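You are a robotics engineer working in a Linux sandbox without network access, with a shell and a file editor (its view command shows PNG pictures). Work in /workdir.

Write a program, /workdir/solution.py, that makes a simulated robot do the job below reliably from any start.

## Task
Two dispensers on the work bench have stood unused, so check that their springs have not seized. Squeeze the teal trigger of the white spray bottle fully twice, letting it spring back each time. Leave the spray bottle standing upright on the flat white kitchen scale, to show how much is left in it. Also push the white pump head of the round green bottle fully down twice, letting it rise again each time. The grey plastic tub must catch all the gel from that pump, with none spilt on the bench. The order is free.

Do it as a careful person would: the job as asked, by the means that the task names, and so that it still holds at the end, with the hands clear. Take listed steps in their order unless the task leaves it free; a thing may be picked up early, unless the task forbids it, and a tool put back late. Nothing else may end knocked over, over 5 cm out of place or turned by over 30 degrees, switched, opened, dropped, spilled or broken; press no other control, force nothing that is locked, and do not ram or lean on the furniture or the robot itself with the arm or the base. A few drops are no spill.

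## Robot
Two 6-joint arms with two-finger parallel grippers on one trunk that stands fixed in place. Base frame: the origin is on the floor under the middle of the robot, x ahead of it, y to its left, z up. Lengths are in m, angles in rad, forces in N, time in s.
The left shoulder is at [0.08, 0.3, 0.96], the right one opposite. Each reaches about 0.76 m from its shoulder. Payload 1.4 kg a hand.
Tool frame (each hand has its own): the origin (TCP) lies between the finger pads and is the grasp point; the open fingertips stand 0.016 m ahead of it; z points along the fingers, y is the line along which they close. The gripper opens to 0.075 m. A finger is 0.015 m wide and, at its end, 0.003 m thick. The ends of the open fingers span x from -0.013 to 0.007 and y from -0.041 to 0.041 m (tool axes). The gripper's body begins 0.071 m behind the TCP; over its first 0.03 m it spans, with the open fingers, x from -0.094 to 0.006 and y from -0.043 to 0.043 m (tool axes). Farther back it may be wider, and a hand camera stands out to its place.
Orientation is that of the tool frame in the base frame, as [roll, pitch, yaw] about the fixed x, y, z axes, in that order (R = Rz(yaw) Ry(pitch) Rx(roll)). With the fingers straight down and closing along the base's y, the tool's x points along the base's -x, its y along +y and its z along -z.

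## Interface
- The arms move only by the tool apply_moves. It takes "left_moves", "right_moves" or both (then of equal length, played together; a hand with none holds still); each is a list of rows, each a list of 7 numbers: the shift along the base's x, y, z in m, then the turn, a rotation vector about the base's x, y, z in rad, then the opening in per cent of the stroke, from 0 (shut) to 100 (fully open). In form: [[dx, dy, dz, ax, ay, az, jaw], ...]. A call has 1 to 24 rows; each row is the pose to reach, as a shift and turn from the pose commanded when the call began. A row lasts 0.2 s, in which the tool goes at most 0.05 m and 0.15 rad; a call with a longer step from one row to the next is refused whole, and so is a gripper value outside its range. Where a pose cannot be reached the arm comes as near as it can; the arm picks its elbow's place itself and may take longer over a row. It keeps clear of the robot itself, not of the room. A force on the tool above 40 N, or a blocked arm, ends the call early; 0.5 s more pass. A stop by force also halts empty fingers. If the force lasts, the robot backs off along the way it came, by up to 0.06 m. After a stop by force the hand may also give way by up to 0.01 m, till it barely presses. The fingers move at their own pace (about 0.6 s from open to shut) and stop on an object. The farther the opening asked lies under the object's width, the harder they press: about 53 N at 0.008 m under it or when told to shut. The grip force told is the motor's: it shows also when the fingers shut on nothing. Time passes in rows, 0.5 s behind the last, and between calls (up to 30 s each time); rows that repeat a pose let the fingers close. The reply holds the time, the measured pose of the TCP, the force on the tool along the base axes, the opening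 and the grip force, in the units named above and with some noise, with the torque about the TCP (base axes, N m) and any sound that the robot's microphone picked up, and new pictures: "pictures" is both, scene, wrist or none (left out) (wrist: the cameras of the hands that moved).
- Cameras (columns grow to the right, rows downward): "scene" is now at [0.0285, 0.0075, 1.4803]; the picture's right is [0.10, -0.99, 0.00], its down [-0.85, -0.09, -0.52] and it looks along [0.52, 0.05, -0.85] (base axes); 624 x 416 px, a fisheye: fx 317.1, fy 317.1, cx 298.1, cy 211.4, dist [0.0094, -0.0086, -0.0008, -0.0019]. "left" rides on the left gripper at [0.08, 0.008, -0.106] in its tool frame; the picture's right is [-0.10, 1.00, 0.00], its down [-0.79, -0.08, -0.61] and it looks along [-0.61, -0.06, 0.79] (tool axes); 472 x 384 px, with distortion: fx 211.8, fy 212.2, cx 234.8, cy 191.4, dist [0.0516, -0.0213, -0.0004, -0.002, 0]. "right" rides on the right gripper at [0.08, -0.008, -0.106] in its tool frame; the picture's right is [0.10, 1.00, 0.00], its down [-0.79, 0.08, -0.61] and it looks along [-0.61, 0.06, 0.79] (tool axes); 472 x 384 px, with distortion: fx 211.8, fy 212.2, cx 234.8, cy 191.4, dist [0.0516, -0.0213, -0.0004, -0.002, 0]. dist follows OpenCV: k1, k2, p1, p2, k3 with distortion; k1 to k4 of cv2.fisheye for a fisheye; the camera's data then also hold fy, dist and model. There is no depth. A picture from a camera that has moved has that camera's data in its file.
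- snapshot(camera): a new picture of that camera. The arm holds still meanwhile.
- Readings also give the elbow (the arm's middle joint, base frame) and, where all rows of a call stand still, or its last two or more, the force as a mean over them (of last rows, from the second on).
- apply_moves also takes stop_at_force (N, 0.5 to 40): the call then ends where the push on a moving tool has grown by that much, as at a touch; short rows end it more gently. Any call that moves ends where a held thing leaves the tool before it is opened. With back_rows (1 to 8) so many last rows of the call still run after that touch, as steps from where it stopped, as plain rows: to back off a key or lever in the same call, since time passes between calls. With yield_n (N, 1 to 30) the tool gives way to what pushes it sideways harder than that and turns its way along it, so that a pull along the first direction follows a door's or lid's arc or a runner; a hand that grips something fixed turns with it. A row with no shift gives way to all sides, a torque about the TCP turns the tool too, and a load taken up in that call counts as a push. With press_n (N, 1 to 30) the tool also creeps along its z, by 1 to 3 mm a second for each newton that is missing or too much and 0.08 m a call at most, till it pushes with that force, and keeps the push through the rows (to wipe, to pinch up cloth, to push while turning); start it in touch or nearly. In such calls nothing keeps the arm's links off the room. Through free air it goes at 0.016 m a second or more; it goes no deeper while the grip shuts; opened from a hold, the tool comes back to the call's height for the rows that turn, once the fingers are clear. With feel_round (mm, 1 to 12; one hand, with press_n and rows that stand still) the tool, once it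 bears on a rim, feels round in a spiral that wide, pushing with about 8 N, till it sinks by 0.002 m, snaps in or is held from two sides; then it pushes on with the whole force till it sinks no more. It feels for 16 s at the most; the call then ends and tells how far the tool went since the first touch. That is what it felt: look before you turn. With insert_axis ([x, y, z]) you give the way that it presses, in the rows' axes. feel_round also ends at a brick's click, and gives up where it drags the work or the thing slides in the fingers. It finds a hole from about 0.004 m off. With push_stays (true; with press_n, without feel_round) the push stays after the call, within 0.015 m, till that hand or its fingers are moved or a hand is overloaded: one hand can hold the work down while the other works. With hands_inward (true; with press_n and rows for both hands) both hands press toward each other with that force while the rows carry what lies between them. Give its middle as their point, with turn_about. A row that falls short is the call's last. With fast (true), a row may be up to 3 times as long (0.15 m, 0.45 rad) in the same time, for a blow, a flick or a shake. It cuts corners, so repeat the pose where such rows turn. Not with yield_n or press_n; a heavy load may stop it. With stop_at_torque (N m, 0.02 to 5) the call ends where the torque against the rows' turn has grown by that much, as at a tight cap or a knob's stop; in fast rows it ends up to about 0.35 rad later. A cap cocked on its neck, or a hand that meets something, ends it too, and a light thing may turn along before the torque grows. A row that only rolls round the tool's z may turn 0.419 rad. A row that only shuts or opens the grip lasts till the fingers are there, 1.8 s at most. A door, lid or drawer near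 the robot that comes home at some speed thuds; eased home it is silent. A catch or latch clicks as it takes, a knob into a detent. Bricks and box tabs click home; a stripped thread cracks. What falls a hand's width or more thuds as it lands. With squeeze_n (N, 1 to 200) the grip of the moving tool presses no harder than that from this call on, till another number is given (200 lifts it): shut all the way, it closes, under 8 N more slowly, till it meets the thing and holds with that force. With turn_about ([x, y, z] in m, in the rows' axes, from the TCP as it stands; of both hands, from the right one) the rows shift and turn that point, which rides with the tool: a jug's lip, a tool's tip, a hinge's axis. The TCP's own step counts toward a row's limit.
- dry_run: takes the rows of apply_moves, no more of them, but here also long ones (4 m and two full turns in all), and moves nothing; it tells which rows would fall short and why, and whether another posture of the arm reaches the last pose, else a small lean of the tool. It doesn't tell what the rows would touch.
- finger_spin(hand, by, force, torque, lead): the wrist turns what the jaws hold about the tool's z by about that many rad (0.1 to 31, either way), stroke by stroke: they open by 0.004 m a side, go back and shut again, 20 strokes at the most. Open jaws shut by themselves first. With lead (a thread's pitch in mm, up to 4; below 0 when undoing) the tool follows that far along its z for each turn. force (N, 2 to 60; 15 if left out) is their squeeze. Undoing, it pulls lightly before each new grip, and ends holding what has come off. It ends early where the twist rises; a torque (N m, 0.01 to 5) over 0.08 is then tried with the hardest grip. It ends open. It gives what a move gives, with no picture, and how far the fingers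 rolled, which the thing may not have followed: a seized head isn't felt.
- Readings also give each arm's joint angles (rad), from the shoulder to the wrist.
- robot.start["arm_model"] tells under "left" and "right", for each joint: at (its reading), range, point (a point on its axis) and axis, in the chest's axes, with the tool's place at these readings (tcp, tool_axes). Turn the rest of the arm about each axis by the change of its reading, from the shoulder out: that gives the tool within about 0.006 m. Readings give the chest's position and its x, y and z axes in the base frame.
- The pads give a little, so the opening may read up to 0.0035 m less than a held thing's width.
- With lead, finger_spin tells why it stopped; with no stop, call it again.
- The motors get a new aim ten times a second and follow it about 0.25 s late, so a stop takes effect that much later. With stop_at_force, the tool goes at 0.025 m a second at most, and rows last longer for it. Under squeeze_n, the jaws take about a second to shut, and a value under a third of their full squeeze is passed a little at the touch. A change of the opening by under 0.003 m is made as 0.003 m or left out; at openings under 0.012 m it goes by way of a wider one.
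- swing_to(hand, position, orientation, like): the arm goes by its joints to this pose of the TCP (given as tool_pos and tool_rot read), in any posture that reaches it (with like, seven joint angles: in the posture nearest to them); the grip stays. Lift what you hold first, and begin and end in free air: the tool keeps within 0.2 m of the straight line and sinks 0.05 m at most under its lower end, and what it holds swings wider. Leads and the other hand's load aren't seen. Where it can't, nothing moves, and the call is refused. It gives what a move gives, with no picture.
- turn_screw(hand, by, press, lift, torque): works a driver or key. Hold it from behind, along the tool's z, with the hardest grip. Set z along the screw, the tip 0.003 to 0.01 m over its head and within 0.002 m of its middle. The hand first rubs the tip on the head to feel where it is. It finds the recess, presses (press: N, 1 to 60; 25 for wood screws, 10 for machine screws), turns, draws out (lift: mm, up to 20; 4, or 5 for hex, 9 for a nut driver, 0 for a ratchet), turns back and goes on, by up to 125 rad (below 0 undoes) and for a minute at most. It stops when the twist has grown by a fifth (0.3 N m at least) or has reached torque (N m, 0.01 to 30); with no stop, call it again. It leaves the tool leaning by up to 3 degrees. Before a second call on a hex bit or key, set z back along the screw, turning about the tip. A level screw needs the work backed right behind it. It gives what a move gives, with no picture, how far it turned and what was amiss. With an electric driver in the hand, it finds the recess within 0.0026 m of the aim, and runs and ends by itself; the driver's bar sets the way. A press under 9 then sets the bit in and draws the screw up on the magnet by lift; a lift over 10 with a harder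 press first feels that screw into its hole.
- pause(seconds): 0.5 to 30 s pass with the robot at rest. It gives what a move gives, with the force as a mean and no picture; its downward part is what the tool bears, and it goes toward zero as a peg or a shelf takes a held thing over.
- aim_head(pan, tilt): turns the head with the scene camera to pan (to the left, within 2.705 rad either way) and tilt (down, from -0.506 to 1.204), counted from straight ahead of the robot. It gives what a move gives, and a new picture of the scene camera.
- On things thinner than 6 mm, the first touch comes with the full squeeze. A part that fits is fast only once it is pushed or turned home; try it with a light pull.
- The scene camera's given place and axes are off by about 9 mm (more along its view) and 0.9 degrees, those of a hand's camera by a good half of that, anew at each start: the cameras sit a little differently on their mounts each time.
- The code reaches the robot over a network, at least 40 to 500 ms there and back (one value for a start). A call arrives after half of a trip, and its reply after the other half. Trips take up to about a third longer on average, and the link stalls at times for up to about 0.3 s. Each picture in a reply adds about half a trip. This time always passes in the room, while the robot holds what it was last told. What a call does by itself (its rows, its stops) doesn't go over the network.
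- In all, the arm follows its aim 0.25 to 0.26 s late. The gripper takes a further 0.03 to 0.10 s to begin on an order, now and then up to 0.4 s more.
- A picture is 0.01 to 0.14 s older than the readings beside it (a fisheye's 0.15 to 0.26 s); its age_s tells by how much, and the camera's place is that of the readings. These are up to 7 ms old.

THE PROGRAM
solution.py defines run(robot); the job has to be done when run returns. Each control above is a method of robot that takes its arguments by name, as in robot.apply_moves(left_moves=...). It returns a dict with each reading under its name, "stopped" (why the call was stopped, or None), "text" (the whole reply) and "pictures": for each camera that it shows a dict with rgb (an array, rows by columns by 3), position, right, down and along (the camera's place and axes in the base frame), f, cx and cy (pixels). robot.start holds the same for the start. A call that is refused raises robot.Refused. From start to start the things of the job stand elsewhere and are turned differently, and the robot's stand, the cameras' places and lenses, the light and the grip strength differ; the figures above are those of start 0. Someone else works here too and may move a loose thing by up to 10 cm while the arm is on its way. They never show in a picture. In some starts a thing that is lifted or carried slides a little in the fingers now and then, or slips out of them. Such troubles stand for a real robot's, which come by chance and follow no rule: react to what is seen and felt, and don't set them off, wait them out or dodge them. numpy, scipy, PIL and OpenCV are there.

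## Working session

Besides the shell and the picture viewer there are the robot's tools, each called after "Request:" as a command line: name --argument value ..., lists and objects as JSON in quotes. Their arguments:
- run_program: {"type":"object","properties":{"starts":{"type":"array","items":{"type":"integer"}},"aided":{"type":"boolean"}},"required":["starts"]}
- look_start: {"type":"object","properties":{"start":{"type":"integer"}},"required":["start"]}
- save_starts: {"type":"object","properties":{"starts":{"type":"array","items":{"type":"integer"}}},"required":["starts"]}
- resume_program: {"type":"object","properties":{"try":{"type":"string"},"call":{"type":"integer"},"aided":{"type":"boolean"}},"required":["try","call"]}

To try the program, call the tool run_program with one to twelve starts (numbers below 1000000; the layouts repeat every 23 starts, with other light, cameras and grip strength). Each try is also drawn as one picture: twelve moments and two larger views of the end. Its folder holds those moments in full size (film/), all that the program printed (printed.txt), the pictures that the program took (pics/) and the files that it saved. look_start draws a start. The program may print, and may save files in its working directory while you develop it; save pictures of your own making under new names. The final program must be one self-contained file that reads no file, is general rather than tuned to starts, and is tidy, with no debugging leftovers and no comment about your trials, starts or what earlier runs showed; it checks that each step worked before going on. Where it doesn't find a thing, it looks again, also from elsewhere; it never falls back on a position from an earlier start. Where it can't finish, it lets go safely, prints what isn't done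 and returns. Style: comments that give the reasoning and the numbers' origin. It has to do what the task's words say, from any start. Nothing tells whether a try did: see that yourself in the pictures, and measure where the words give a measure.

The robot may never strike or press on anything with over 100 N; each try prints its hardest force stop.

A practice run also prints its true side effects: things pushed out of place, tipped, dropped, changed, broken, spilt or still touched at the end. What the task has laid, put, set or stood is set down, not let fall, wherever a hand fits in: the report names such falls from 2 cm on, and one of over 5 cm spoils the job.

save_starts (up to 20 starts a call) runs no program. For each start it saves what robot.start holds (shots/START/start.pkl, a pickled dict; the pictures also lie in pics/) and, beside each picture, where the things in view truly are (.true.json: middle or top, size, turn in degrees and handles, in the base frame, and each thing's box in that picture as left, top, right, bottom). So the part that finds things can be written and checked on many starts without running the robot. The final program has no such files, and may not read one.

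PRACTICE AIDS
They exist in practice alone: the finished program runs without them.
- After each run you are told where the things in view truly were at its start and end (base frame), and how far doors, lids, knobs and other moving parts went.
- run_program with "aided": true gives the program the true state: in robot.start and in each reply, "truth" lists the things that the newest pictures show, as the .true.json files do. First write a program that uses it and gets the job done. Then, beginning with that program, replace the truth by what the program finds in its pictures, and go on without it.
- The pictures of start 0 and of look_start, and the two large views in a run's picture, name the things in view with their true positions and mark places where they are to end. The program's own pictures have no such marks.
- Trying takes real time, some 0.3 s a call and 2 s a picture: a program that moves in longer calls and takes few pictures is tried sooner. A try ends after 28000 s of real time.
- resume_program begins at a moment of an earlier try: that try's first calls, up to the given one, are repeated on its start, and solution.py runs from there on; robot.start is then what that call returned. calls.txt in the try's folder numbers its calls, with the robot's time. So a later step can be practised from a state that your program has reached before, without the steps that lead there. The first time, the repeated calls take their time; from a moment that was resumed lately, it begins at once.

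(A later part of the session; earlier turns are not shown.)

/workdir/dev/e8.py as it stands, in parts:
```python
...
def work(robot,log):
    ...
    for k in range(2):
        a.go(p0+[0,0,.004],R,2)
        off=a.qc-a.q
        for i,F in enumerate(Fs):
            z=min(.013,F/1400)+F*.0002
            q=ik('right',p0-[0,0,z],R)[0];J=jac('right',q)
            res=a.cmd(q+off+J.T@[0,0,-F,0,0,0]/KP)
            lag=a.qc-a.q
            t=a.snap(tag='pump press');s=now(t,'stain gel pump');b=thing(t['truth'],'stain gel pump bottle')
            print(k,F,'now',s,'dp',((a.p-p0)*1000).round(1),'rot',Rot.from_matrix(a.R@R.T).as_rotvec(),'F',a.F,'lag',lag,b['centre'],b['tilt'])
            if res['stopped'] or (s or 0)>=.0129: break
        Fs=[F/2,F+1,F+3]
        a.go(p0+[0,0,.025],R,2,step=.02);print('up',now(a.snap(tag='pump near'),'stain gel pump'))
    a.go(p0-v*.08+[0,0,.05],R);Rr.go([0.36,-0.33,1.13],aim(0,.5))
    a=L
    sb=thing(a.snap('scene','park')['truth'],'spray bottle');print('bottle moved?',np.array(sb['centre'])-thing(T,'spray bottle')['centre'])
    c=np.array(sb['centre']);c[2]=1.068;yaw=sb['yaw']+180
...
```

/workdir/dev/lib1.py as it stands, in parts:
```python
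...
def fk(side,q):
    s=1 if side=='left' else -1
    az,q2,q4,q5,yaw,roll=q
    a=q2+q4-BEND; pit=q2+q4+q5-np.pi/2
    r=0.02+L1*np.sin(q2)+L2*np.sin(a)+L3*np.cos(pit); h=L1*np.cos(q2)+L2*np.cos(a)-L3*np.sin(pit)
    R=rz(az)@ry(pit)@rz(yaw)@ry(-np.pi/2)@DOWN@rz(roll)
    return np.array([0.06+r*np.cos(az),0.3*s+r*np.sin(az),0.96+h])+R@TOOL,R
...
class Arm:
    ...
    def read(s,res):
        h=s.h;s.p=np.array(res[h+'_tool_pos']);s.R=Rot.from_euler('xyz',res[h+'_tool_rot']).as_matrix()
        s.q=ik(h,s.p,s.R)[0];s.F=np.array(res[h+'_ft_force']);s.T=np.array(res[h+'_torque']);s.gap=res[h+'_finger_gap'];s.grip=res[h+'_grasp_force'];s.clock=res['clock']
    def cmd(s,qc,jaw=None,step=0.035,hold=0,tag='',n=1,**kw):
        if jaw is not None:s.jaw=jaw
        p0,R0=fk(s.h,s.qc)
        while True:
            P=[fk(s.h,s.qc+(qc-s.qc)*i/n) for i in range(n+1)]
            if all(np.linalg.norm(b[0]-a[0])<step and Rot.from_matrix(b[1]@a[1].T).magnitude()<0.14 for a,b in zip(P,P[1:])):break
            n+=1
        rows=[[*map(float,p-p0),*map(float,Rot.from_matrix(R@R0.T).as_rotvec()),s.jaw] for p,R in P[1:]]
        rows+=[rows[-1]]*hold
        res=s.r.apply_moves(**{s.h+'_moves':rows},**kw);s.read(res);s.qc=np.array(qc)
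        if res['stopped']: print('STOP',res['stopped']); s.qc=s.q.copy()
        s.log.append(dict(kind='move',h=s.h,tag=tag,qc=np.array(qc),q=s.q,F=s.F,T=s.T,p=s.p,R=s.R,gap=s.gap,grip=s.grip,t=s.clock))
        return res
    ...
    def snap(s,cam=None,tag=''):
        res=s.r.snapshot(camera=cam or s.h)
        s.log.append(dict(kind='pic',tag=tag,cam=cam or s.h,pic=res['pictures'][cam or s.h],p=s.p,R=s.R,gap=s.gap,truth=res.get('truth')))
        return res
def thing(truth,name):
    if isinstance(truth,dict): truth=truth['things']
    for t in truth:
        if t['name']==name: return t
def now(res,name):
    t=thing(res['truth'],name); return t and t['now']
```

Request:
run_program --starts '[0,1,2,3]' --aided true

```text
start 0: the program ran to its end; ended at 81 s after 91 calls; force stops 0; side effects: none; picture: runs/009_start0/film.png
truly, at the start (base frame, m): spray bottle trigger middle [0.504, 0.043, 1.085], turned to -0.0 degrees (shut 0.0, open 20.0); spray bottle middle [0.532, 0.066, 0.995], turned 39.0 degrees; kitchen scale pan top [0.548, 0.26, 0.878], turned -90.0 degrees; stain gel pump middle [0.592, -0.15, 1.038], slid to -0.0 (shut 0.0, open 0.013); kitchen scale tare button middle [0.444, 0.205, 0.879], slid to -0.0 (shut 0.0, open 0.002); kitchen scale middle [0.53, 0.26, 0.869], turned -90.0 degrees; drip tub middle [0.57, -0.2, 0.91], turned 90.0 degrees; sponge middle [0.7, 0.32, 0.876]; stain gel pump bottle middle [0.57, -0.15, 0.934], turned 90.0 degrees; soap end middle [0.73, 0.13, 0.867], turned 60.0 degrees; face cloth middle [0.53, 0.679, 0.863], its own corners [[0.621, 0.572, 0.863], [0.638, 0.768, 0.863], [0.442, 0.783, 0.863], [0.422, 0.59, 0.864]], 100% lying open; enamel bowl middle [0.82, 0.23, 0.888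], turned 90.0 degrees; docket pad middle [0.72, -0.42, 0.864], turned -90.0 degrees; dosing cup middle [0.82, 0.4, 0.898], turned -90.0 degrees; soap end middle [0.76, 0.06, 0.863], turned 110.0 degrees
truly, at the end (base frame, m): spray bottle trigger middle [0.497, 0.046, 1.085], turned to -0.0 degrees (shut 0.0, open 20.0); spray bottle middle [0.528, 0.065, 0.995], turned 32.0 degrees; kitchen scale pan top [0.548, 0.26, 0.878], turned -90.0 degrees; stain gel pump middle [0.592, -0.15, 1.038], slid to -0.0 (shut 0.0, open 0.013); stain gel pump bottle middle [0.57, -0.15, 0.934], turned 90.0 degrees; drip tub middle [0.57, -0.2, 0.91], turned 90.0 degrees; kitchen scale middle [0.53, 0.26, 0.869], turned -90.0 degrees; bobble remover switch middle [0.836, -0.07, 0.977], turned to -0.0 degrees (shut 0.0, open 50.0); sponge middle [0.7, 0.32, 0.876]; bobble remover middle [0.84, -0.07, 0.914], turned -90.0 degrees; docket pad middle [0.72, -0.42, 0.864], turned -90.0 degrees
truly, parts that move: spray bottle trigger turns from 0 (shut) to 20 (open) degrees: -0 at the start, -0 to 20 on the way, -0 at the end; stain gel pump slides from 0 (shut) to 13 (open) mm: -0 at the start, -0 to 13 on the way, -0 at the end; kitchen scale tare button slides from 0 (shut) to 2 (open) mm: -0 at the start, -0 to -0 on the way, -0 at the end; bobble remover switch turns from 0 (shut) to 50 (open) degrees: -0 at the start, -0 to -0 on the way, -0 at the end
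4  0.108  0.074  0.121 -0.064 -0.086] [0.57, -0.15, 0.934] 0
0 18 now 0.0103 dp [  3.   -1.3 -11.2] rot [-0.005 -0.008 -0.025] F [ 3.2 -0.6 22. ] lag [ 0.003  0.128  0.078  0.142 -0.074 -0.101] [0.57, -0.15, 0.934] 0
0 21 now 0.0113 dp [  3.1  -0.5 -13.2] rot [-0.004  0.003 -0.023] F [-1.6  0.7 22.5] lag [ 0.001  0.143  0.095  0.147 -0.09  -0.112] [0.57, -0.15, 0.934] 0
0 24 now 0.0124 dp [  3.4  -0.4 -16. ] rot [-0.004  0.01  -0.024] F [ 1.3 -1.  26.6] lag [ 0.001  0.157  0.104  0.169 -0.105 -0.13 ] [0.57, -0.15, 0.934] 0
0 27 now 0.013 dp [  4.2  -0.7 -21.6] rot [-0.005  0.019 -0.026] F [ 2.1 -1.2 27.7] lag [ 0.002  0.166  0.114  0.183 -0.119 -0.137] [0.57, -0.15, 0.934] 0
go right [ 0.567 -0.149  1.079] err [0.8 0.3 1.6]
up -0.0
go right [ 0.567 -0.149  1.058] err [-0.8 -1.1  2.6]
1 13.5 now 0.0071 dp [ 1.   0.  -4.8] rot [-0.    -0.001 -0.002] F [-2.4 -0.8 16.2] lag [ 0.003  0.109  0.063  0.07  -0.069 -0.064] [0.57, -0.15, 0.934] 0
1 28 now 0.0027 dp [  2.5  -0.7 -21.9] rot [ 0.     0.033 -0.004] F [-1.5 -0.1 28.6] lag [ 0.004  0.176  0.117  0.148 -0.144 -0.127] [0.57, -0.15, 0.934] 0
1 30 now 0.0038 dp [-1.9 -1.4  1.3] rot [ 0.009 -0.024  0.017] F [4.1 0.5 7.1] lag [ 0.006  0.222  0.136  0.19  -0.18  -0.154] [0.57, -0.15, 0.934] 0
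go right [ 0.567 -0.149  1.079] err [-100.4    0.7   24.3]
up -0.0
go right [ 0.546 -0.226  1.11 ] err [-13.1  35.9  89.2]
go right [ 0.36 -0.33  1.13] err [173.9 139.6  70.2]
bottle moved? [0. 0. 0.]
bottle [0.532 0.066 1.068] 219.0 az -51.0 side
go left [0.436 0.185 1.115] err [-1.7 -0.4 -3.3]
([0.532, 0.066, 0.995], 39.0)
go left [0.433 0.132 1.086] err [-1.8  0.4 -3.2]
([0.532, 0.066, 0.995], 39.0)
go left [0.476 0.136 1.077] err [-0.6 -0.5  1.3]
([0.532, 0.066, 0.995], 39.0)
go left [0.501 0.105 1.068] err [ 0.1 -0.3  1.5]
([0.532, 0.066, 0.995], 39.0)
go left [0.496 0.088 1.068] err [-0.3  0.3 -0.8]
go left [0.518 0.061 1.068] err [-0.7  1.4 -0.4]
sq 10 gap 0.0619 grip 8.4 2.2 ([0.531, 0.065, 0.995], 0)
sq 15 gap 0.0608 grip 9.9 4.2 ([0.53, 0.065, 0.995], 0)
sq 20 gap 0.058 grip 14.0 10.8 ([0.53, 0.064, 0.995], 0)
sq 25 gap 0.0529 grip 26.1 20.0 ([0.529, 0.064, 0.995], 0)
sq 30 gap 0.0529 grip 26.2 20.0 ([0.529, 0.064, 0.995], 0)
sq 40 gap 0.0526 grip 41.7 20.0 ([0.529, 0.064, 0.995], 0)
sq 200 gap 0.0526 grip 51.8 20.0 ([0.529, 0.064, 0.995], 0)
open -0.0
sq 200 gap 0.0526 grip 52.8 20.0 ([0.525, 0.062, 0.995], 0)
open -0.0
go left [0.456 0.159 1.068] err [ 3.8 -2.7 -2.2]
go left [0.36 0.33 1.13] err [ 0.5 -1.  -4. ]

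start 1: the program ran to its end; ended at 65 s after 66 calls; force stops 1, the hardest at 40 N; side effects: none; picture: runs/009_start1/film.png
truly, at the start (base frame, m): spray bottle middle [0.511, 0.033, 0.995], turned 171.0 degrees; kitchen scale pan top [0.598, 0.26, 0.878], turned -90.0 degrees; stain gel pump middle [0.642, -0.15, 1.038], slid to -0.0 (shut 0.0, open 0.013); kitchen scale middle [0.58, 0.26, 0.869], turned -90.0 degrees; drip tub middle [0.62, -0.2, 0.91], turned 90.0 degrees; stain gel pump bottle middle [0.62, -0.15, 0.934], turned 90.0 degrees; sponge middle [0.75, 0.32, 0.876]; soap end middle [0.78, 0.13, 0.867], turned 60.0 degrees; face cloth middle [0.58, 0.679, 0.863], its own corners [[0.671, 0.572, 0.863], [0.688, 0.768, 0.863], [0.492, 0.783, 0.863], [0.472, 0.59, 0.864]], 100% lying open
truly, at the end (base frame, m): spray bottle trigger middle [0.548, 0.027, 1.085], turned to -0.0 degrees (shut 0.0, open 20.0); spray bottle middle [0.511, 0.033, 0.995], turned 171.0 degrees; kitchen scale pan top [0.598, 0.26, 0.878], turned -90.0 degrees; stain gel pump middle [0.618, -0.113, 1.038], slid to -0.0 (shut 0.0, open 0.013); kitchen scale middle [0.58, 0.26, 0.869], turned -90.0 degrees; drip tub middle [0.615, -0.199, 0.91], turned 90.0 degrees; stain gel pump bottle middle [0.597, -0.117, 0.934], turned 101.0 degrees
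truly, parts that move: stain gel pump slides from 0 (shut) to 13 (open) mm: -0 at the start, -0 to -0 on the way, -0 at the end; bobble remover switch turns from 0 (shut) to 50 (open) degrees: -0 at the start, -0 to -0 on the way, -0 at the end; spray bottle trigger turns from 0 (shut) to 20 (open) degrees: -0 at the start, -0 to -0 on the way, -0 at the end
 0.087 -0.052 -0.072] [0.623, -0.133, 0.934] 0
0 15 now -0.0 dp [  3.1  -8.8 -48.6] rot [-0.008  0.086 -0.036] F [-5.2  1.   8. ] lag [ 0.014  0.018  0.032  0.066 -0.049 -0.059] [0.621, -0.131, 0.934] 0
0 18 now -0.0 dp [  5.  -10.  -51.8] rot [-0.009  0.081 -0.039] F [ 8.  -3.  11.8] lag [ 0.016  0.03   0.058  0.081 -0.063 -0.069] [0.621, -0.131, 0.934] 0
0 21 now -0.0 dp [  4.8 -15.4 -58.3] rot [-0.011  0.103 -0.051] F [ 8.3 -2.3 11.7] lag [ 0.026  0.05   0.057  0.083 -0.074 -0.074] [0.618, -0.13, 0.934] 0
0 24 now -0.0 dp [  4.  -16.  -63.5] rot [-0.01   0.12  -0.048] F [-1.  -2.  13.2] lag [ 0.027  0.062  0.068  0.092 -0.094 -0.085] [0.616, -0.128, 0.934] 0
0 27 now -0.0 dp [  4.8 -17.1 -65.9] rot [-0.01   0.129 -0.051] F [ 0.4 -3.5 16.8] lag [ 0.029  0.076  0.087  0.099 -0.108 -0.097] [0.616, -0.128, 0.934] 0
0 30 now -0.0 dp [  5.4 -19.8 -73.4] rot [-0.013  0.139 -0.057] F [ 0.3 -2.9 16.7] lag [ 0.034  0.086  0.097  0.111 -0.12  -0.099] [0.613, -0.124, 0.934] 0
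0 33 now -0.0 dp [  5.7 -19.5 -75.6] rot [-0.015  0.139 -0.056] F [-3.  -2.1 20.1] lag [ 0.033  0.101  0.116  0.121 -0.136 -0.105] [0.613, -0.124, 0.934] 0
go right [ 0.617 -0.149  1.079] err [  3.2  -0.5 -12.6]
up -0.0
go right [ 0.617 -0.149  1.058] err [  4.1  -1.9 -15. ]
1 16.5 now -0.0 dp [  7.2  -0.7 -56.4] rot [-0.021  0.091 -0.031] F [ 1.9 -0.8  5.9] lag [ 0.007 -0.011  0.092  0.051 -0.047 -0.061] [0.61, -0.12, 0.934] 0
STOP stopped in row 4 (right hand): the arm was blocked (forearm on something outside); the commanded pose is now the measured one
1 34 now -0.0 dp [  10.9   -7.1 -116.8] rot [-0.079  0.202 -0.103] F [ 7.6 -0.3  0.9] lag [0. 0. 0. 0. 0. 0.] [0.597, -0.117, 0.934] 0
go right [ 0.617 -0.149  1.079] err [-1.1 -0.2 -5.3]
up -0.0
STOP stopped in row 3 (right hand): the force on the tool passed its limit at 40 N (the readings are from after the stop); the commanded pose is now the measured one
go right [ 0.596 -0.226  1.11 ] err [ -6.    2.8 -51.7]
go right [ 0.36 -0.33  1.13] err [-6.8  3.9 24. ]
bottle moved? [0. 0. 0.]
bottle [0.511 0.033 1.068] 351.0 az -9.0 axial
go left [0.36  0.057 1.115] err [ 0.5 -1.2  1.3]
([0.511, 0.033, 0.995], 171.0)
go left [0.405 0.085 1.086] err [ 0.2 -0.4 -1. ]
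([0.511, 0.033, 0.995], 171.0)
go left [0.423 0.047 1.077] err [-0.3  0.2 -1.5]
([0.511, 0.033, 0.995], 171.0)
go left [0.462 0.041 1.068] err [ 0.3  0.2 -0.4]
([0.511, 0.033, 0.995], 171.0)
go left [0.392 0.052 1.068] err [ 1.4 -3.1  0. ]
go left [0.36 0.33 1.13] err [-1.5 -2.4 -3. ]

start 2: the program ran to its end; ended at 51 s after 60 calls; force stops 0; side effects: none; picture: runs/009_start2/film.png
truly, at the start (base frame, m): spray bottle trigger middle [0.6, 0.067, 1.085], turned to -0.0 degrees (shut 0.0, open 20.0); spray bottle middle [0.582, 0.099, 0.995], turned 119.0 degrees; kitchen scale pan top [0.498, 0.26, 0.878], turned -90.0 degrees; stain gel pump middle [0.542, -0.15, 1.038], slid to -0.0 (shut 0.0, open 0.013); drip tub middle [0.52, -0.2, 0.91], turned 90.0 degrees; kitchen scale middle [0.48, 0.26, 0.869], turned -90.0 degrees; stain gel pump bottle middle [0.52, -0.15, 0.934], turned 90.0 degrees; sponge middle [0.65, 0.32, 0.876]; rubber stamp middle [0.67, -0.56, 0.899], turned -90.0 degrees; face cloth middle [0.48, 0.679, 0.863], its own corners [[0.571, 0.572, 0.863], [0.588, 0.768, 0.863], [0.392, 0.783, 0.863], [0.372, 0.59, 0.864]], 100% lying open; knitted wool mat middle [0.828, -0.228, 0.863], its own corners [[0.919, -0.325, 0.863], [0.911, -0.128, 0.863], [0.742, -0.133, 0.863], [0.75, -0.33, 0.863]], 100% lying open; button blank dish middle [0.81, -0.44, 0.867], turned -90.0 degrees; bobble remover middle [0.79, -0.07, 0.914], turned -90.0 degrees
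truly, at the end (base frame, m): spray bottle trigger middle [0.6, 0.067, 1.085], turned to -0.0 degrees (shut 0.0, open 20.0); spray bottle middle [0.582, 0.099, 0.995], turned 119.0 degrees; kitchen scale pan top [0.498, 0.26, 0.878], turned -90.0 degrees; stain gel pump middle [0.541, -0.15, 1.038], slid to -0.0 (shut 0.0, open 0.013); kitchen scale middle [0.48, 0.26, 0.869], turned -90.0 degrees; stain gel pump bottle middle [0.52, -0.15, 0.934], turned 90.0 degrees; drip tub middle [0.52, -0.2, 0.91], turned 90.0 degrees; sponge middle [0.65, 0.32, 0.876]; docket pad middle [0.67, -0.42, 0.864], turned -90.0 degrees
truly, parts that move: spray bottle trigger turns from 0 (shut) to 20 (open) degrees: -0 at the start, -0 to -0 on the way, -0 at the end; stain gel pump slides from 0 (shut) to 13 (open) mm: -0 at the start, -0 to 13 on the way, -0 at the end; bobble remover switch turns from 0 (shut) to 50 (open) degrees: -0 at the start, -0 to -0 on the way, -0 at the end
006263852809773596), 75)
go right [ 0.496 -0.226  1.11 ] err [-1.3 -0.4  0.1]
go right [ 0.517 -0.149  1.079] err [0.4 0.4 0.4]
moved? [0. 0. 0.]
go right [ 0.517 -0.149  1.058] err [ 1.1 -0.5 -1.5]
0 3 now 0.0016 dp [ 1.1 -0.5 -1.3] rot [-0.001  0.    -0.008] F [ 1.8 -0.7  5.4] lag [ 0.     0.024  0.026 -0.    -0.009  0.   ] [0.52, -0.15, 0.934] 0
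0 6 now 0.0035 dp [ 1.2 -0.2 -4.1] rot [-0.    -0.007 -0.012] F [2.5 0.  8. ] lag [-0.     0.042  0.028  0.045 -0.021 -0.024] [0.52, -0.15, 0.934] 0
0 9 now 0.0051 dp [ 1.7 -0.1 -6.4] rot [-0.002 -0.005 -0.016] F [ 0.6 -0.5 10.8] lag [-0.     0.06   0.04   0.058 -0.032 -0.037] [0.52, -0.15, 0.934] 0
0 12 now 0.0072 dp [ 1.9  0.  -9.1] rot [-0.002 -0.003 -0.018] F [ 1.6  1.  13.7] lag [-0.001  0.077  0.051  0.074 -0.046 -0.051] [0.52, -0.15, 0.934] 0
0 15 now 0.0092 dp [  2.2   0.  -12.1] rot [-0.004 -0.002 -0.019] F [-0.3  1.1 15.9] lag [-0.001  0.093  0.064  0.084 -0.06  -0.057] [0.52, -0.15, 0.934] 0
0 18 now 0.0106 dp [  2.6  -0.8 -14.1] rot [-0.004 -0.002 -0.021] F [ 0.9 -0.1 19.4] lag [ 0.001  0.11   0.076  0.101 -0.076 -0.071] [0.52, -0.15, 0.934] 0
0 21 now 0.0122 dp [  1.9  -0.6 -17.3] rot [-0.002  0.006 -0.021] F [ 0.5  0.5 22. ] lag [ 0.001  0.123  0.079  0.13  -0.092 -0.092] [0.52, -0.15, 0.934] 0
0 24 now 0.013 dp [  1.3   0.  -19.6] rot [-0.001  0.01  -0.021] F [-0.5  0.1 24.7] lag [-0.001  0.138  0.083  0.158 -0.107 -0.11 ] [0.52, -0.15, 0.934] 0
go right [ 0.517 -0.149  1.079] err [ 0.4  0.1 -0.6]
up -0.0
go right [ 0.517 -0.149  1.058] err [-0.1  1.  -1.8]
1 12.0 now 0.007 dp [ 1.8 -0.2 -9.3] rot [-0.004 -0.004 -0.007] F [ 0.1 -1.  14.1] lag [-0.003  0.077  0.056  0.068 -0.053 -0.05 ] [0.52, -0.15, 0.934] 0
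1 25 now 0.013 dp [  2.   -0.8 -22.8] rot [-0.003  0.011 -0.014] F [ 0.   1.2 25.3] lag [-0.001  0.139  0.089  0.165 -0.117 -0.116] [0.52, -0.15, 0.934] 0
go right [ 0.517 -0.149  1.079] err [ 1.  -0.2 -1.6]
up -0.0
go right [ 0.496 -0.226  1.11 ] err [0.5 0.2 0.5]
go right [ 0.36 -0.33  1.13] err [-1.8  0.1 -0.7]
bottle moved? [0. 0. 0.]
bottle [0.582 0.099 1.068] 299.0 az -61.0 axial
go left [0.508 0.233 1.115] err [-1.3  0.1  0.7]
([0.582, 0.099, 0.995], 119.0)
go left [0.496 0.181 1.086] err [-0.5  0.3 -1.3]
([0.582, 0.099, 0.995], 119.0)
go left [0.539 0.177 1.077] err [-1.  -0.7  0.1]
([0.582, 0.099, 0.995], 119.0)
go left [0.558 0.143 1.068] err [-0.4  0.7  0.5]
([0.582, 0.099, 0.995], 119.0)
go left [0.524 0.204 1.068] err [ 1.5 -1.7 -3.2]
go left [0.36 0.33 1.13] err [ 1.5 -1.5 -0.3]

start 3: the program ran to its end; ended at 60 s after 60 calls; force stops 0; side effects: none; picture: runs/009_start3/film.png
truly, at the start (base frame, m): spray bottle middle [0.47, 0.119, 0.995], turned 163.0 degrees; kitchen scale pan top [0.548, 0.26, 0.878], turned -90.0 degrees; stain gel pump middle [0.592, -0.15, 1.038], slid to -0.0 (shut 0.0, open 0.013); kitchen scale tare button middle [0.444, 0.205, 0.879], slid to -0.0 (shut 0.0, open 0.002); kitchen scale middle [0.53, 0.26, 0.869], turned -90.0 degrees; drip tub middle [0.57, -0.2, 0.91], turned 90.0 degrees; sponge middle [0.7, 0.32, 0.876]; stain gel pump bottle middle [0.57, -0.15, 0.934], turned 90.0 degrees; soap end middle [0.73, 0.13, 0.867], turned 60.0 degrees; face cloth middle [0.53, 0.679, 0.863], its own corners [[0.621, 0.572, 0.863], [0.638, 0.768, 0.863], [0.442, 0.783, 0.863], [0.422, 0.59, 0.864]], 100% lying open; enamel bowl middle [0.82, 0.23, 0.888], turned 90.0 degrees; docket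 pad middle [0.72, -0.42, 0.864], turned -90.0 degrees; dosing cup middle [0.82, 0.4, 0.898], turned -90.0 degrees; soap end middle [0.76, 0.06, 0.863], turned 110.0 degrees
truly, at the end (base frame, m): spray bottle trigger middle [0.506, 0.109, 1.085], turned to -0.0 degrees (shut 0.0, open 20.0); spray bottle middle [0.47, 0.119, 0.995], turned 163.0 degrees; kitchen scale pan top [0.548, 0.26, 0.878], turned -90.0 degrees; stain gel pump middle [0.592, -0.15, 1.038], slid to -0.0 (shut 0.0, open 0.013); kitchen scale middle [0.53, 0.26, 0.869], turned -90.0 degrees; stain gel pump bottle middle [0.57, -0.15, 0.934], turned 90.0 degrees; drip tub middle [0.57, -0.2, 0.91], turned 90.0 degrees; sponge middle [0.7, 0.32, 0.876]
truly, parts that move: stain gel pump slides from 0 (shut) to 13 (open) mm: -0 at the start, -0 to 13 on the way, -0 at the end; kitchen scale tare button slides from 0 (shut) to 2 (open) mm: -0 at the start, -0 to -0 on the way, -0 at the end; spray bottle trigger turns from 0 (shut) to 20 (open) degrees: -0 at the start, -0 to -0 on the way, -0 at the end; bobble remover switch turns from 0 (shut) to 50 (open) degrees: -0 at the start, -0 to -0 on the way, -0 at the end
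(0.006357475614837682), 75)
go right [ 0.546 -0.226  1.11 ] err [-0.8  1.  -1.3]
go right [ 0.567 -0.149  1.079] err [ 0.1  0.  -1.8]
moved? [0. 0. 0.]
go right [ 0.567 -0.149  1.058] err [-1.1  0.1 -1.7]
0 3 now 0.0016 dp [-0.4  0.9 -1.3] rot [-0.003  0.001  0.002] F [1.7 0.2 4.3] lag [-0.003  0.034  0.01   0.007 -0.018 -0.006] [0.57, -0.15, 0.934] 0
0 6 now 0.0036 dp [ 0.3  0.2 -4.6] rot [-0.004  0.004  0.   ] F [-4.   0.2  5.8] lag [-0.001  0.05   0.026  0.016 -0.032 -0.014] [0.57, -0.15, 0.934] 0
0 9 now 0.0055 dp [ 0.8  0.1 -7.1] rot [-0.     0.    -0.002] F [ 1.1  0.  10.3] lag [-0.001  0.067  0.03   0.066 -0.048 -0.047] [0.57, -0.15, 0.934] 0
0 12 now 0.0075 dp [  0.9  -0.2 -10. ] rot [-0.003  0.003 -0.004] F [-0.9  0.1 12.3] lag [-0.001  0.086  0.044  0.072 -0.061 -0.052] [0.57, -0.15, 0.934] 0
0 15 now 0.0093 dp [  1.4  -1.3 -12.3] rot [-0.003  0.001 -0.005] F [ 0.4 -0.2 16.7] lag [ 0.002  0.104  0.059  0.086 -0.078 -0.062] [0.57, -0.15, 0.934] 0
0 18 now 0.0111 dp [  1.5  -0.5 -15.3] rot [-0.003  0.01  -0.004] F [-2.9  0.2 18.2] lag [-0.     0.12   0.074  0.095 -0.093 -0.076] [0.57, -0.15, 0.934] 0
0 21 now 0.0127 dp [  1.4  -0.6 -18.1] rot [ 0.     0.012 -0.004] F [ 0.6 -0.8 21.6] lag [ 0.     0.135  0.078  0.132 -0.11  -0.1  ] [0.57, -0.15, 0.934] 0
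0 24 now 0.013 dp [  1.1  -0.3 -20.5] rot [-0.001  0.018 -0.004] F [-1.1  1.  24.5] lag [-0.     0.152  0.087  0.147 -0.125 -0.11 ] [0.57, -0.15, 0.934] 0
go right [ 0.567 -0.149  1.079] err [0.1 0.  0.6]
up -0.0
go right [ 0.567 -0.149  1.058] err [-1.1 -0.4 -0.2]
1 12.0 now 0.0076 dp [  1.   -0.5 -10.4] rot [-0.     0.     0.004] F [-3.5  0.3 13.5] lag [ 0.001  0.084  0.06   0.054 -0.065 -0.042] [0.57, -0.15, 0.934] 0
1 25 now 0.013 dp [  1.   -0.5 -22.3] rot [-0.004  0.016 -0.006] F [ 0.1  0.4 26.7] lag [ 0.001  0.163  0.097  0.128 -0.122 -0.094] [0.57, -0.15, 0.934] 0
go right [ 0.567 -0.149  1.079] err [1.2 0.1 0.1]
up -0.0
go right [ 0.546 -0.226  1.11 ] err [-0.  -0.3  2.7]
go right [ 0.36 -0.33  1.13] err [0.3 1.3 1.9]
bottle moved? [0. 0. 0.]
bottle [0.47  0.119 1.068] 343.0 az -17.0 axial
go left [0.324 0.164 1.115] err [-0.3  0.   1. ]
([0.47, 0.119, 0.995], 163.0)
go left [0.372 0.186 1.086] err [ 0.2 -0.7  1.4]
([0.47, 0.119, 0.995], 163.0)
go left [0.384 0.145 1.077] err [ 0.1 -0.3  1.2]
([0.47, 0.119, 0.995], 163.0)
go left [0.422 0.134 1.068] err [0.4 0.1 0.1]
([0.47, 0.119, 0.995], 163.0)
go left [0.355 0.154 1.068] err [ 3.1 -0.4  4.4]
go left [0.36 0.33 1.13] err [ 0.8 -1.9 -1.2]
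```

```bash
cd /workdir; head -30 runs/009_start1/printed.txt; echo; head -22 runs/009_start0/printed.txt; cat runs/009_start0/calls.txt | sed -n 30,55p | cut -c1-250
```

```text
go left [0.368 0.3   1.   ] err [ 1.7 -0.6 -5. ]
go right [ 0.277 -0.301  1.   ] err [ 0.1 -1.1 -4.1]
go left [0.36 0.33 1.13] err [ 0.1 -0.2  1.6]
go right [ 0.36 -0.33  1.13] err [1.6 1.4 1.7]
pump [ 0.62  -0.15   1.049] (np.float64(0.006671992174023256), 75)
STOP stopped in row 1 (right hand): the arm was blocked; the commanded pose is now the measured one
go right [ 0.596 -0.226  1.11 ] err [-5.2  1.7 11.6]
go right [ 0.617 -0.149  1.079] err [  5.9   6.6 -17.3]
moved? [0.002 0.018 0.   ]
go right [ 0.617 -0.149  1.058] err [ 1.7  0.2 -8.2]
0 3 now -0.0 dp [  1.   -1.2 -20.7] rot [ 0.002  0.034 -0.007] F [ 7.8 -0.8  0.6] lag [ 0.001 -0.047 -0.002  0.036 -0.005 -0.03 ] [0.623, -0.133, 0.934] 0
0 6 now -0.0 dp [  0.3  -2.4 -25.8] rot [-0.005  0.048 -0.01 ] F [-5.1  0.4  0.9] lag [ 0.003 -0.026  0.013  0.012 -0.017 -0.018] [0.623, -0.133, 0.934] 0
0 9 now -0.0 dp [  2.3  -1.8 -27.5] rot [-0.004  0.045 -0.013] F [ 2.6 -0.9  4.9] lag [ 0.002 -0.012  0.036  0.04  -0.029 -0.042] [0.623, -0.133, 0.934] 0
0 12 now -0.0 dp [  2.1  -2.9 -30.4] rot [ 0.003  0.041 -0.01 ] F [10.4 -1.   8.2] lag [ 0.004  0.005  0.043  0.087 -0.052 -0.072] [0.623, -0.133, 0.934] 0
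0 15 now -0.0 dp [  3.1  -8.8 -48.6] rot [-0.008  0.086 -0.036] F [-5.2  1.   8. ] lag [ 0.014  0.018  0.032  0.066 -0.049 -0.059] [0.621, -0.131, 0.934] 0
0 18 now -0.0 dp [  5.  -10.  -51.8] rot [-0.009  0.081 -0.039] F [ 8.  -3.  11.8] lag [ 0.016  0.03   0.058  0.081 -0.063 -0.069] [0.621, -0.131, 0.934] 0
0 21 now -0.0 dp [  4.8 -15.4 -58.3] rot [-0.011  0.103 -0.051] F [ 8.3 -2.3 11.7] lag [ 0.026  0.05   0.057  0.083 -0.074 -0.074] [0.618, -0.13, 0.934] 0
0 24 now -0.0 dp [  4.  -16.  -63.5] rot [-0.01   0.12  -0.048] F [-1.  -2.  13.2] lag [ 0.027  0.062  0.068  0.092 -0.094 -0.085] [0.616, -0.128, 0.934] 0
0 27 now -0.0 dp [  4.8 -17.1 -65.9] rot [-0.01   0.129 -0.051] F [ 0.4 -3.5 16.8] lag [ 0.029  0.076  0.087  0.099 -0.108 -0.097] [0.616, -0.128, 0.934] 0
0 30 now -0.0 dp [  5.4 -19.8 -73.4] rot [-0.013  0.139 -0.057] F [ 0.3 -2.9 16.7] lag [ 0.034  0.086  0.097  0.111 -0.12  -0.099] [0.613, -0.124, 0.934] 0
0 33 now -0.0 dp [  5.7 -19.5 -75.6] rot [-0.015  0.139 -0.056] F [-3.  -2.1 20.1] lag [ 0.033  0.101  0.116  0.121 -0.136 -0.105] [0.613, -0.124, 0.934] 0
go right [ 0.617 -0.149  1.079] err [  3.2  -0.5 -12.6]
up -0.0
go right [ 0.617 -0.149  1.058] err [  4.1  -1.9 -15. ]
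1 16.5 now -0.0 dp [  7.2  -0.7 -56.4] rot [-0.021  0.091 -0.031] F [ 1.9 -0.8  5.9] lag [ 0.007 -0.011  0.092  0.051 -0.047 -0.061] [0.61, -0.12, 0.934] 0
STOP stopped in row 4 (right hand): the arm was blocked (forearm on something outside); the commanded pose is now the measured one
1 34 now -0.0 dp [  10.9   -7.1 -116.8] rot [-0.079  0.202 -0.103] F [ 7.6 -0.3  0.9] lag [0. 0. 0. 0. 0. 0.] [0.597, -0.117, 0.934] 0
go right [ 0.617 -0.149  1.079] err [-1.1 -0.2 -5.3]
up -0.0
STOP stopped in row 3 (right hand): the force on the tool passed its limit at 40 N (the readings are from after the stop); the commanded pose is now the measured one

go left [0.367 0.303 1.   ] err [ 0.4  0.6 -4.9]
go right [ 0.277 -0.298  1.   ] err [-0.7  0.3 -1.4]
go left [0.36 0.33 1.13] err [-1.1 -0.5 -0.8]
go right [ 0.36 -0.33  1.13] err [-1.   0.3  0.5]
pump [ 0.57  -0.15   1.049] (np.float64(0.006357475614837682), 75)
go right [ 0.546 -0.226  1.11 ] err [-0.5  0.7  2.7]
go right [ 0.567 -0.149  1.079] err [ 0.4  0.  -5.1]
moved? [0. 0. 0.]
go right [ 0.567 -0.149  1.058] err [ 0.8 -0.2  2.8]
0 3 now 0.002 dp [ 1.6 -1.2  3.7] rot [-0.001 -0.009 -0.004] F [-2.6  0.5  6.3] lag [ 0.003  0.029  0.042  0.026 -0.017 -0.025] [0.57, -0.15, 0.934] 0
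0 6 now 0.0039 dp [ 2.2 -0.4  0.6] rot [-0.003 -0.012 -0.007] F [ 0.2 -0.7 11.5] lag [ 0.001  0.048  0.054  0.042 -0.027 -0.033] [0.57, -0.15, 0.934] 0
0 9 now 0.0059 dp [ 2.8 -0.6 -2.1] rot [ 0.001 -0.011 -0.009] F [ 3.5  0.3 12.7] lag [ 0.001  0.064  0.06   0.086 -0.043 -0.066] [0.57, -0.15, 0.934] 0
0 12 now 0.0076 dp [ 2.7 -0.4 -4.7] rot [-0.    -0.015 -0.014] F [ 4.8 -1.1 15.4] lag [ 0.001  0.086  0.063  0.116 -0.053 -0.082] [0.57, -0.15, 0.934] 0
0 15 now 0.0093 dp [ 3.2 -1.7 -7.6] rot [-0.004 -0.012 -0.021] F [ 1.9  2.2 18.3] lag [ 0.004  0.108  0.074  0.121 -0.064 -0.086] [0.57, -0.15, 0.934] 0
0 18 now 0.0103 dp [  3.   -1.3 -11.2] rot [-0.005 -0.008 -0.025] F [ 3.2 -0.6 22. ] lag [ 0.003  0.128  0.078  0.142 -0.074 -0.101] [0.57, -0.15, 0.934] 0
0 21 now 0.0113 dp [  3.1  -0.5 -13.2] rot [-0.004  0.003 -0.023] F [-1.6  0.7 22.5] lag [ 0.001  0.143  0.095  0.147 -0.09  -0.112] [0.57, -0.15, 0.934] 0
0 24 now 0.0124 dp [  3.4  -0.4 -16. ] rot [-0.004  0.01  -0.024] F [ 1.3 -1.  26.6] lag [ 0.001  0.157  0.104  0.169 -0.105 -0.13 ] [0.57, -0.15, 0.934] 0
0 27 now 0.013 dp [  4.2  -0.7 -21.6] rot [-0.005  0.019 -0.026] F [ 2.1 -1.2 27.7] lag [ 0.002  0.166  0.114  0.183 -0.119 -0.137] [0.57, -0.15, 0.934] 0
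go right [ 0.567 -0.149  1.079] err [0.8 0.3 1.6]
up -0.0
go right [ 0.567 -0.149  1.058] err [-0.8 -1.1  2.6]
1 13.5 now 0.0071 dp [ 1.   0.  -4.8] rot [-0.    -0.001 -0.002] F [-2.4 -0.8 16.2] lag [ 0.003  0.109  0.063  0.07  -0.069 -0.064] [0.57, -0.15, 0.934] 0
30 25.8 s snapshot
31 26.7 s apply_moves
32 26.9 s snapshot
33 29.6 s apply_moves
34 30.5 s apply_moves
35 30.6 s snapshot
36 31.6 s apply_moves
37 32.4 s apply_moves
38 33.6 s apply_moves
39 33.8 s snapshot
40 35.1 s apply_moves
41 35.8 s snapshot
42 36.7 s apply_moves
43 36.8 s snapshot
44 39.7 s apply_moves
45 41.5 s apply_moves
46 41.7 s snapshot
47 43.4 s apply_moves
48 44.2 s apply_moves
49 44.4 s snapshot
50 46.6 s apply_moves
51 47.4 s apply_moves
52 47.6 s snapshot
53 49.1 s apply_moves
54 49.9 s apply_moves
55 50.1 s snapshot
```

View /workdir/runs/009_start1/film.png

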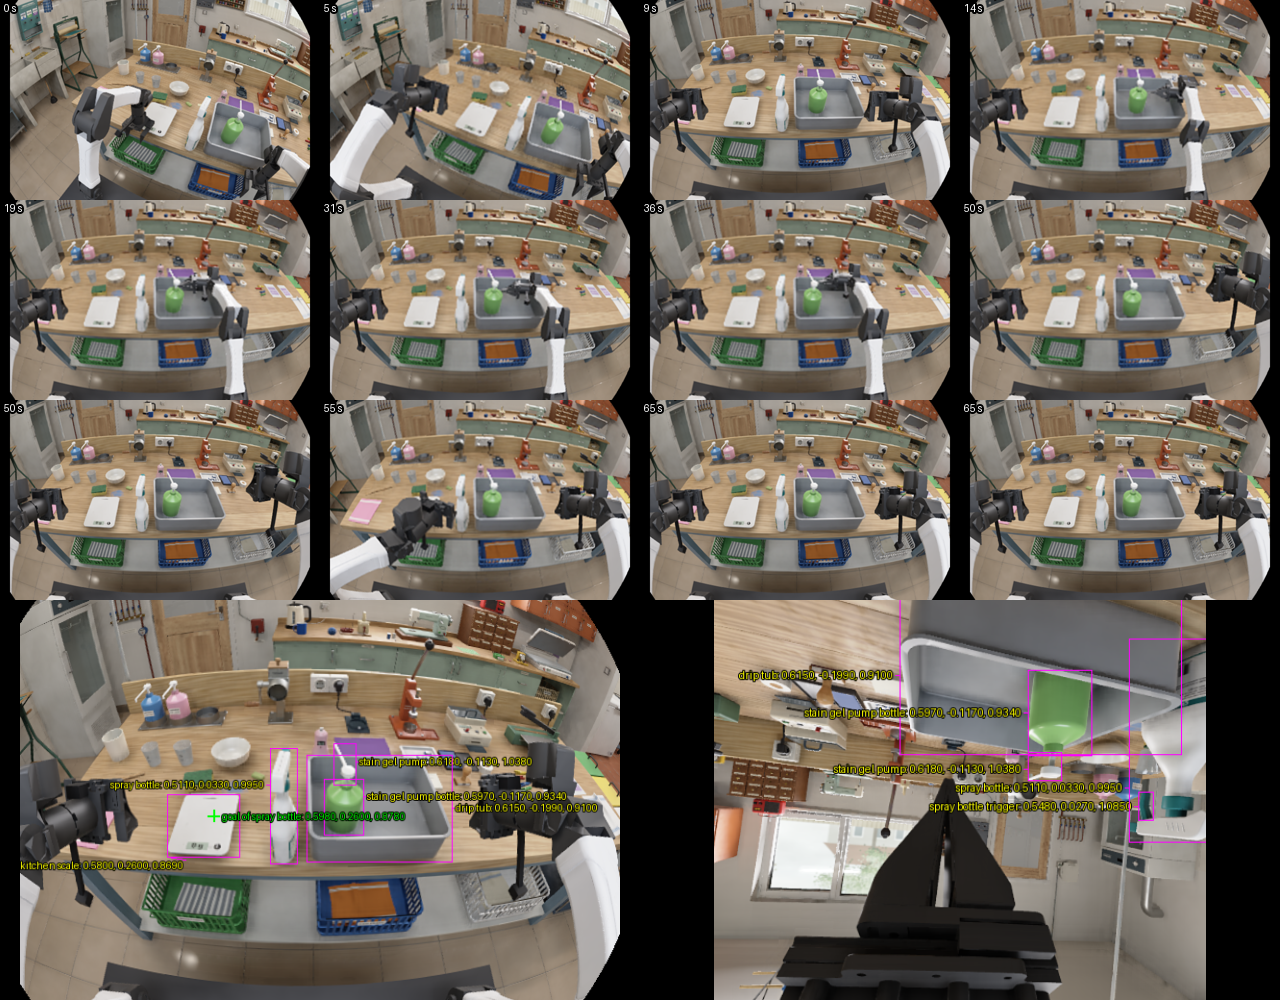

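```bash
cd /workdir/dev; python3 - <<'EOF'
from lib1 import *
np.set_printoptions(precision=3,suppress=True,linewidth=200)
for r,sl in(('009_start1',slice(3,14)),('009_start0',slice(28,48))):
    L=pickle.load(open(f'../runs/{r}/log.pkl','rb'))
    for e in L[sl]:
        if e['kind']=='move': print(e['t'],e['h'],'qc',e['qc'],'q',e['q'],'p',e['p'],'pc',fk(e['h'],e['qc'])[0],e['F'],e['gap'])
        else: print('pic',e['tag'])
    print()
EOF
ls ../runs/009_start0; sed -n 22,32p ../runs/009_start0/printed.txt
```

```text
7.4 right qc [-0.17  -0.554  1.959  0.672  0.149 -0.082] q [-0.162 -0.542  1.942  0.682  0.143 -0.076] p [ 0.362 -0.329  1.132] pc [ 0.36 -0.33  1.13] [2.2 1.3 3. ] 0.075
pic park
12.7 right qc [-0.181  1.053  0.44   0.793  1.464  0.859] q [-0.177  1.016  0.481  0.74   1.452  0.854] p [ 0.596 -0.224  1.117] pc [ 0.596 -0.226  1.11 ] [-9.3  2.7 -2.1] 0.0
14.1 right qc [-0.184  1.083  0.406  0.835  1.473  0.863] q [-0.18   1.017  0.457  0.804  1.458  0.842] p [ 0.591 -0.225  1.121] pc [ 0.597 -0.228  1.104] [-10.8   2.5  -1.1] 0.0
pic pump far
15.7 right qc [-0.038  0.946  0.871  0.059  1.336  1.273] q [-0.066  0.988  0.861  0.036  1.365  1.324] p [ 0.622 -0.165  1.065] pc [ 0.617 -0.149  1.079] [ 8.1 -4.1  2.7] 0.0
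16.6 right qc [-0.015  0.913  0.879  0.078  1.313  1.232] q [-0.025  0.972  0.877  0.053  1.305  1.258] p [ 0.623 -0.143  1.062] pc [ 0.612 -0.137  1.09 ] [14.2 -1.6 -1.2] 0.0
pic pump near
17.7 right qc [-0.038  0.952  0.943 -0.019  1.336  1.273] q [-0.037  0.996  0.919 -0.019  1.334  1.279] p [ 0.623 -0.149  1.042] pc [ 0.617 -0.149  1.058] [ 6.9 -0.5  2. ] 0.0
18.6 right qc [-0.038  0.917  0.963 -0.02   1.338  1.269] q [-0.037  0.967  0.943 -0.011  1.332  1.278] p [ 0.619 -0.149  1.05 ] pc [ 0.612 -0.149  1.07 ] [15.  -0.5 -0.4] 0.0
19.4 right qc [-0.039  0.926  0.995 -0.032  1.327  1.251] q [-0.04   0.973  0.997 -0.067  1.332  1.281] p [ 0.618 -0.15   1.033] pc [ 0.614 -0.15   1.055] [ 7.8 -0.8  0.6] 0.0

pic pump press
26.7 right qc [-0.041  0.914  1.523 -0.081  1.195  1.139] q [-0.042  0.747  1.409 -0.264  1.314  1.276] p [ 0.571 -0.15   1.032] pc [ 0.556 -0.151  0.891] [ 2.1 -1.2 27.7] 0.0
pic pump press
29.6 right qc [-0.041  0.696  1.313 -0.127  1.34   1.268] q [-0.045  0.708  1.33  -0.125  1.339  1.267] p [ 0.567 -0.151  1.067] pc [ 0.567 -0.149  1.079] [-2.9 -0.1 -2.6] 0.0
30.5 right qc [-0.039  0.686  1.299 -0.13   1.34   1.27 ] q [-0.041  0.697  1.306 -0.131  1.339  1.27 ] p [ 0.568 -0.149  1.081] pc [ 0.567 -0.148  1.088] [ 7.8 -1.1 -1.4] 0.0
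pic pump near
31.6 right qc [-0.041  0.716  1.363 -0.199  1.34   1.268] q [-0.042  0.699  1.367 -0.203  1.339  1.271] p [ 0.565 -0.15   1.065] pc [ 0.567 -0.149  1.058] [ 6.4 -0.6  0.7] 0.0
32.4 right qc [-0.04   0.73   1.36  -0.195  1.34   1.266] q [-0.044  0.709  1.368 -0.203  1.34   1.27 ] p [ 0.566 -0.15   1.061] pc [ 0.568 -0.149  1.052] [-9.7  0.9  0.7] 0.0
33.6 right qc [-0.038  0.838  1.441 -0.158  1.269  1.205] q [-0.041  0.729  1.378 -0.228  1.338  1.269] p [ 0.568 -0.149  1.049] pc [ 0.571 -0.148  0.965] [-2.4 -0.8 16.2] 0.0
pic pump press
35.1 right qc [-0.038  0.934  1.506 -0.085  1.193  1.141] q [-0.042  0.758  1.389 -0.233  1.337  1.268] p [ 0.57  -0.15   1.032] pc [ 0.559 -0.15   0.886] [-1.5 -0.1 28.6] 0.0
pic pump press
36.7 right qc [-0.038  0.946  1.515 -0.073  1.182  1.132] q [-0.044  0.725  1.379 -0.263  1.362  1.286] p [ 0.565 -0.151  1.055] pc [ 0.556 -0.15   0.876] [4.1 0.5 7.1] 0.0
pic pump press
39.7 right qc [-0.041  0.696  1.313 -0.127  1.34   1.268] q [-0.041  0.897  0.689 -0.67   1.414  1.916] p [ 0.577 -0.15   1.229] pc [ 0.567 -0.149  1.079] [-13.8   3.6  -4.4] 0.0
41.5 right qc [-0.041  0.534  1.812  0.307  1.28   0.75 ] q [-0.043  0.42   1.519  0.406  1.462  0.77 ] p [ 0.467 -0.148  1.103] pc [ 0.453 -0.148  0.961] [-2.4  1.7 -1.6] 0.0
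pic pump near
43.4 right qc [-0.199  0.724  1.014  0.674  1.477  0.732] q [-0.126  0.603  1.199 -0.574  1.525  1.719] p [ 0.533 -0.19   1.199] pc [ 0.546 -0.226  1.11 ] [-8.5  1.3 -3.7] 0.0
44.2 right qc [-0.17  -0.554  1.959  0.672  0.149 -0.082] q [-0.126  0.621  1.193 -0.686  1.526  1.81 ] p [ 0.534 -0.19   1.2  ] pc [ 0.36 -0.33  1.13] [-5.5  1.6 -0.4] 0.0
pic park

calls.txt
film
film.png
log.pkl
pics
printed.txt
solution.py
1 13.5 now 0.0071 dp [ 1.   0.  -4.8] rot [-0.    -0.001 -0.002] F [-2.4 -0.8 16.2] lag [ 0.003  0.109  0.063  0.07  -0.069 -0.064] [0.57, -0.15, 0.934] 0
1 28 now 0.0027 dp [  2.5  -0.7 -21.9] rot [ 0.     0.033 -0.004] F [-1.5 -0.1 28.6] lag [ 0.004  0.176  0.117  0.148 -0.144 -0.127] [0.57, -0.15, 0.934] 0
1 30 now 0.0038 dp [-1.9 -1.4  1.3] rot [ 0.009 -0.024  0.017] F [4.1 0.5 7.1] lag [ 0.006  0.222  0.136  0.19  -0.18  -0.154] [0.57, -0.15, 0.934] 0
go right [ 0.567 -0.149  1.079] err [-100.4    0.7   24.3]
up -0.0
go right [ 0.546 -0.226  1.11 ] err [-13.1  35.9  89.2]
go right [ 0.36 -0.33  1.13] err [173.9 139.6  70.2]
bottle moved? [0. 0. 0.]
bottle [0.532 0.066 1.068] 219.0 az -51.0 side
go left [0.436 0.185 1.115] err [-1.7 -0.4 -3.3]
([0.532, 0.066, 0.995], 39.0)
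```

```bash
cd /workdir; sed -i "s/gap=s.gap,grip=s.grip,t=s.clock))/gap=s.gap,grip=s.grip,t=s.clock,text=res['text'],n=len(rows),joints=res[s.h+'_joint angles']))/" dev/base1.py; cat dev/kin.py dev/base1.py | grep -n "text=" ; sed -i "s/gap=s.gap,grip=s.grip,t=s.clock))/gap=s.gap,grip=s.grip,t=s.clock,text=res['text'],n=len(rows),joints=res[s.h+'_joint angles']))/" dev/lib1.py; python3 - <<'EOF'
s=open('/workdir/dev/e8.py').read()
s=s[:s.index("    a=L\n")].replace("t=a.snap(tag='pump press');s=now(t,'stain gel pump');b=thing(t['truth'],'stain gel pump bottle')","t=a.snap(tag='pump press');s=now(t,'stain gel pump');b=thing(t['truth'],'stain gel pump bottle');print(t['right_tool_pos'] if 'right_tool_pos' in t else '')")
open('/workdir/dev/e9.py','w').write(s)
EOF
cat dev/lib1.py dev/e9.py > solution.py
```

```text
93:        s.log.append(dict(kind='move',h=s.h,tag=tag,qc=np.array(qc),q=s.q,F=s.F,T=s.T,p=s.p,R=s.R,gap=s.gap,grip=s.grip,t=s.clock,text=res['text'],n=len(rows),joints=res[s.h+'_joint angles']))
```

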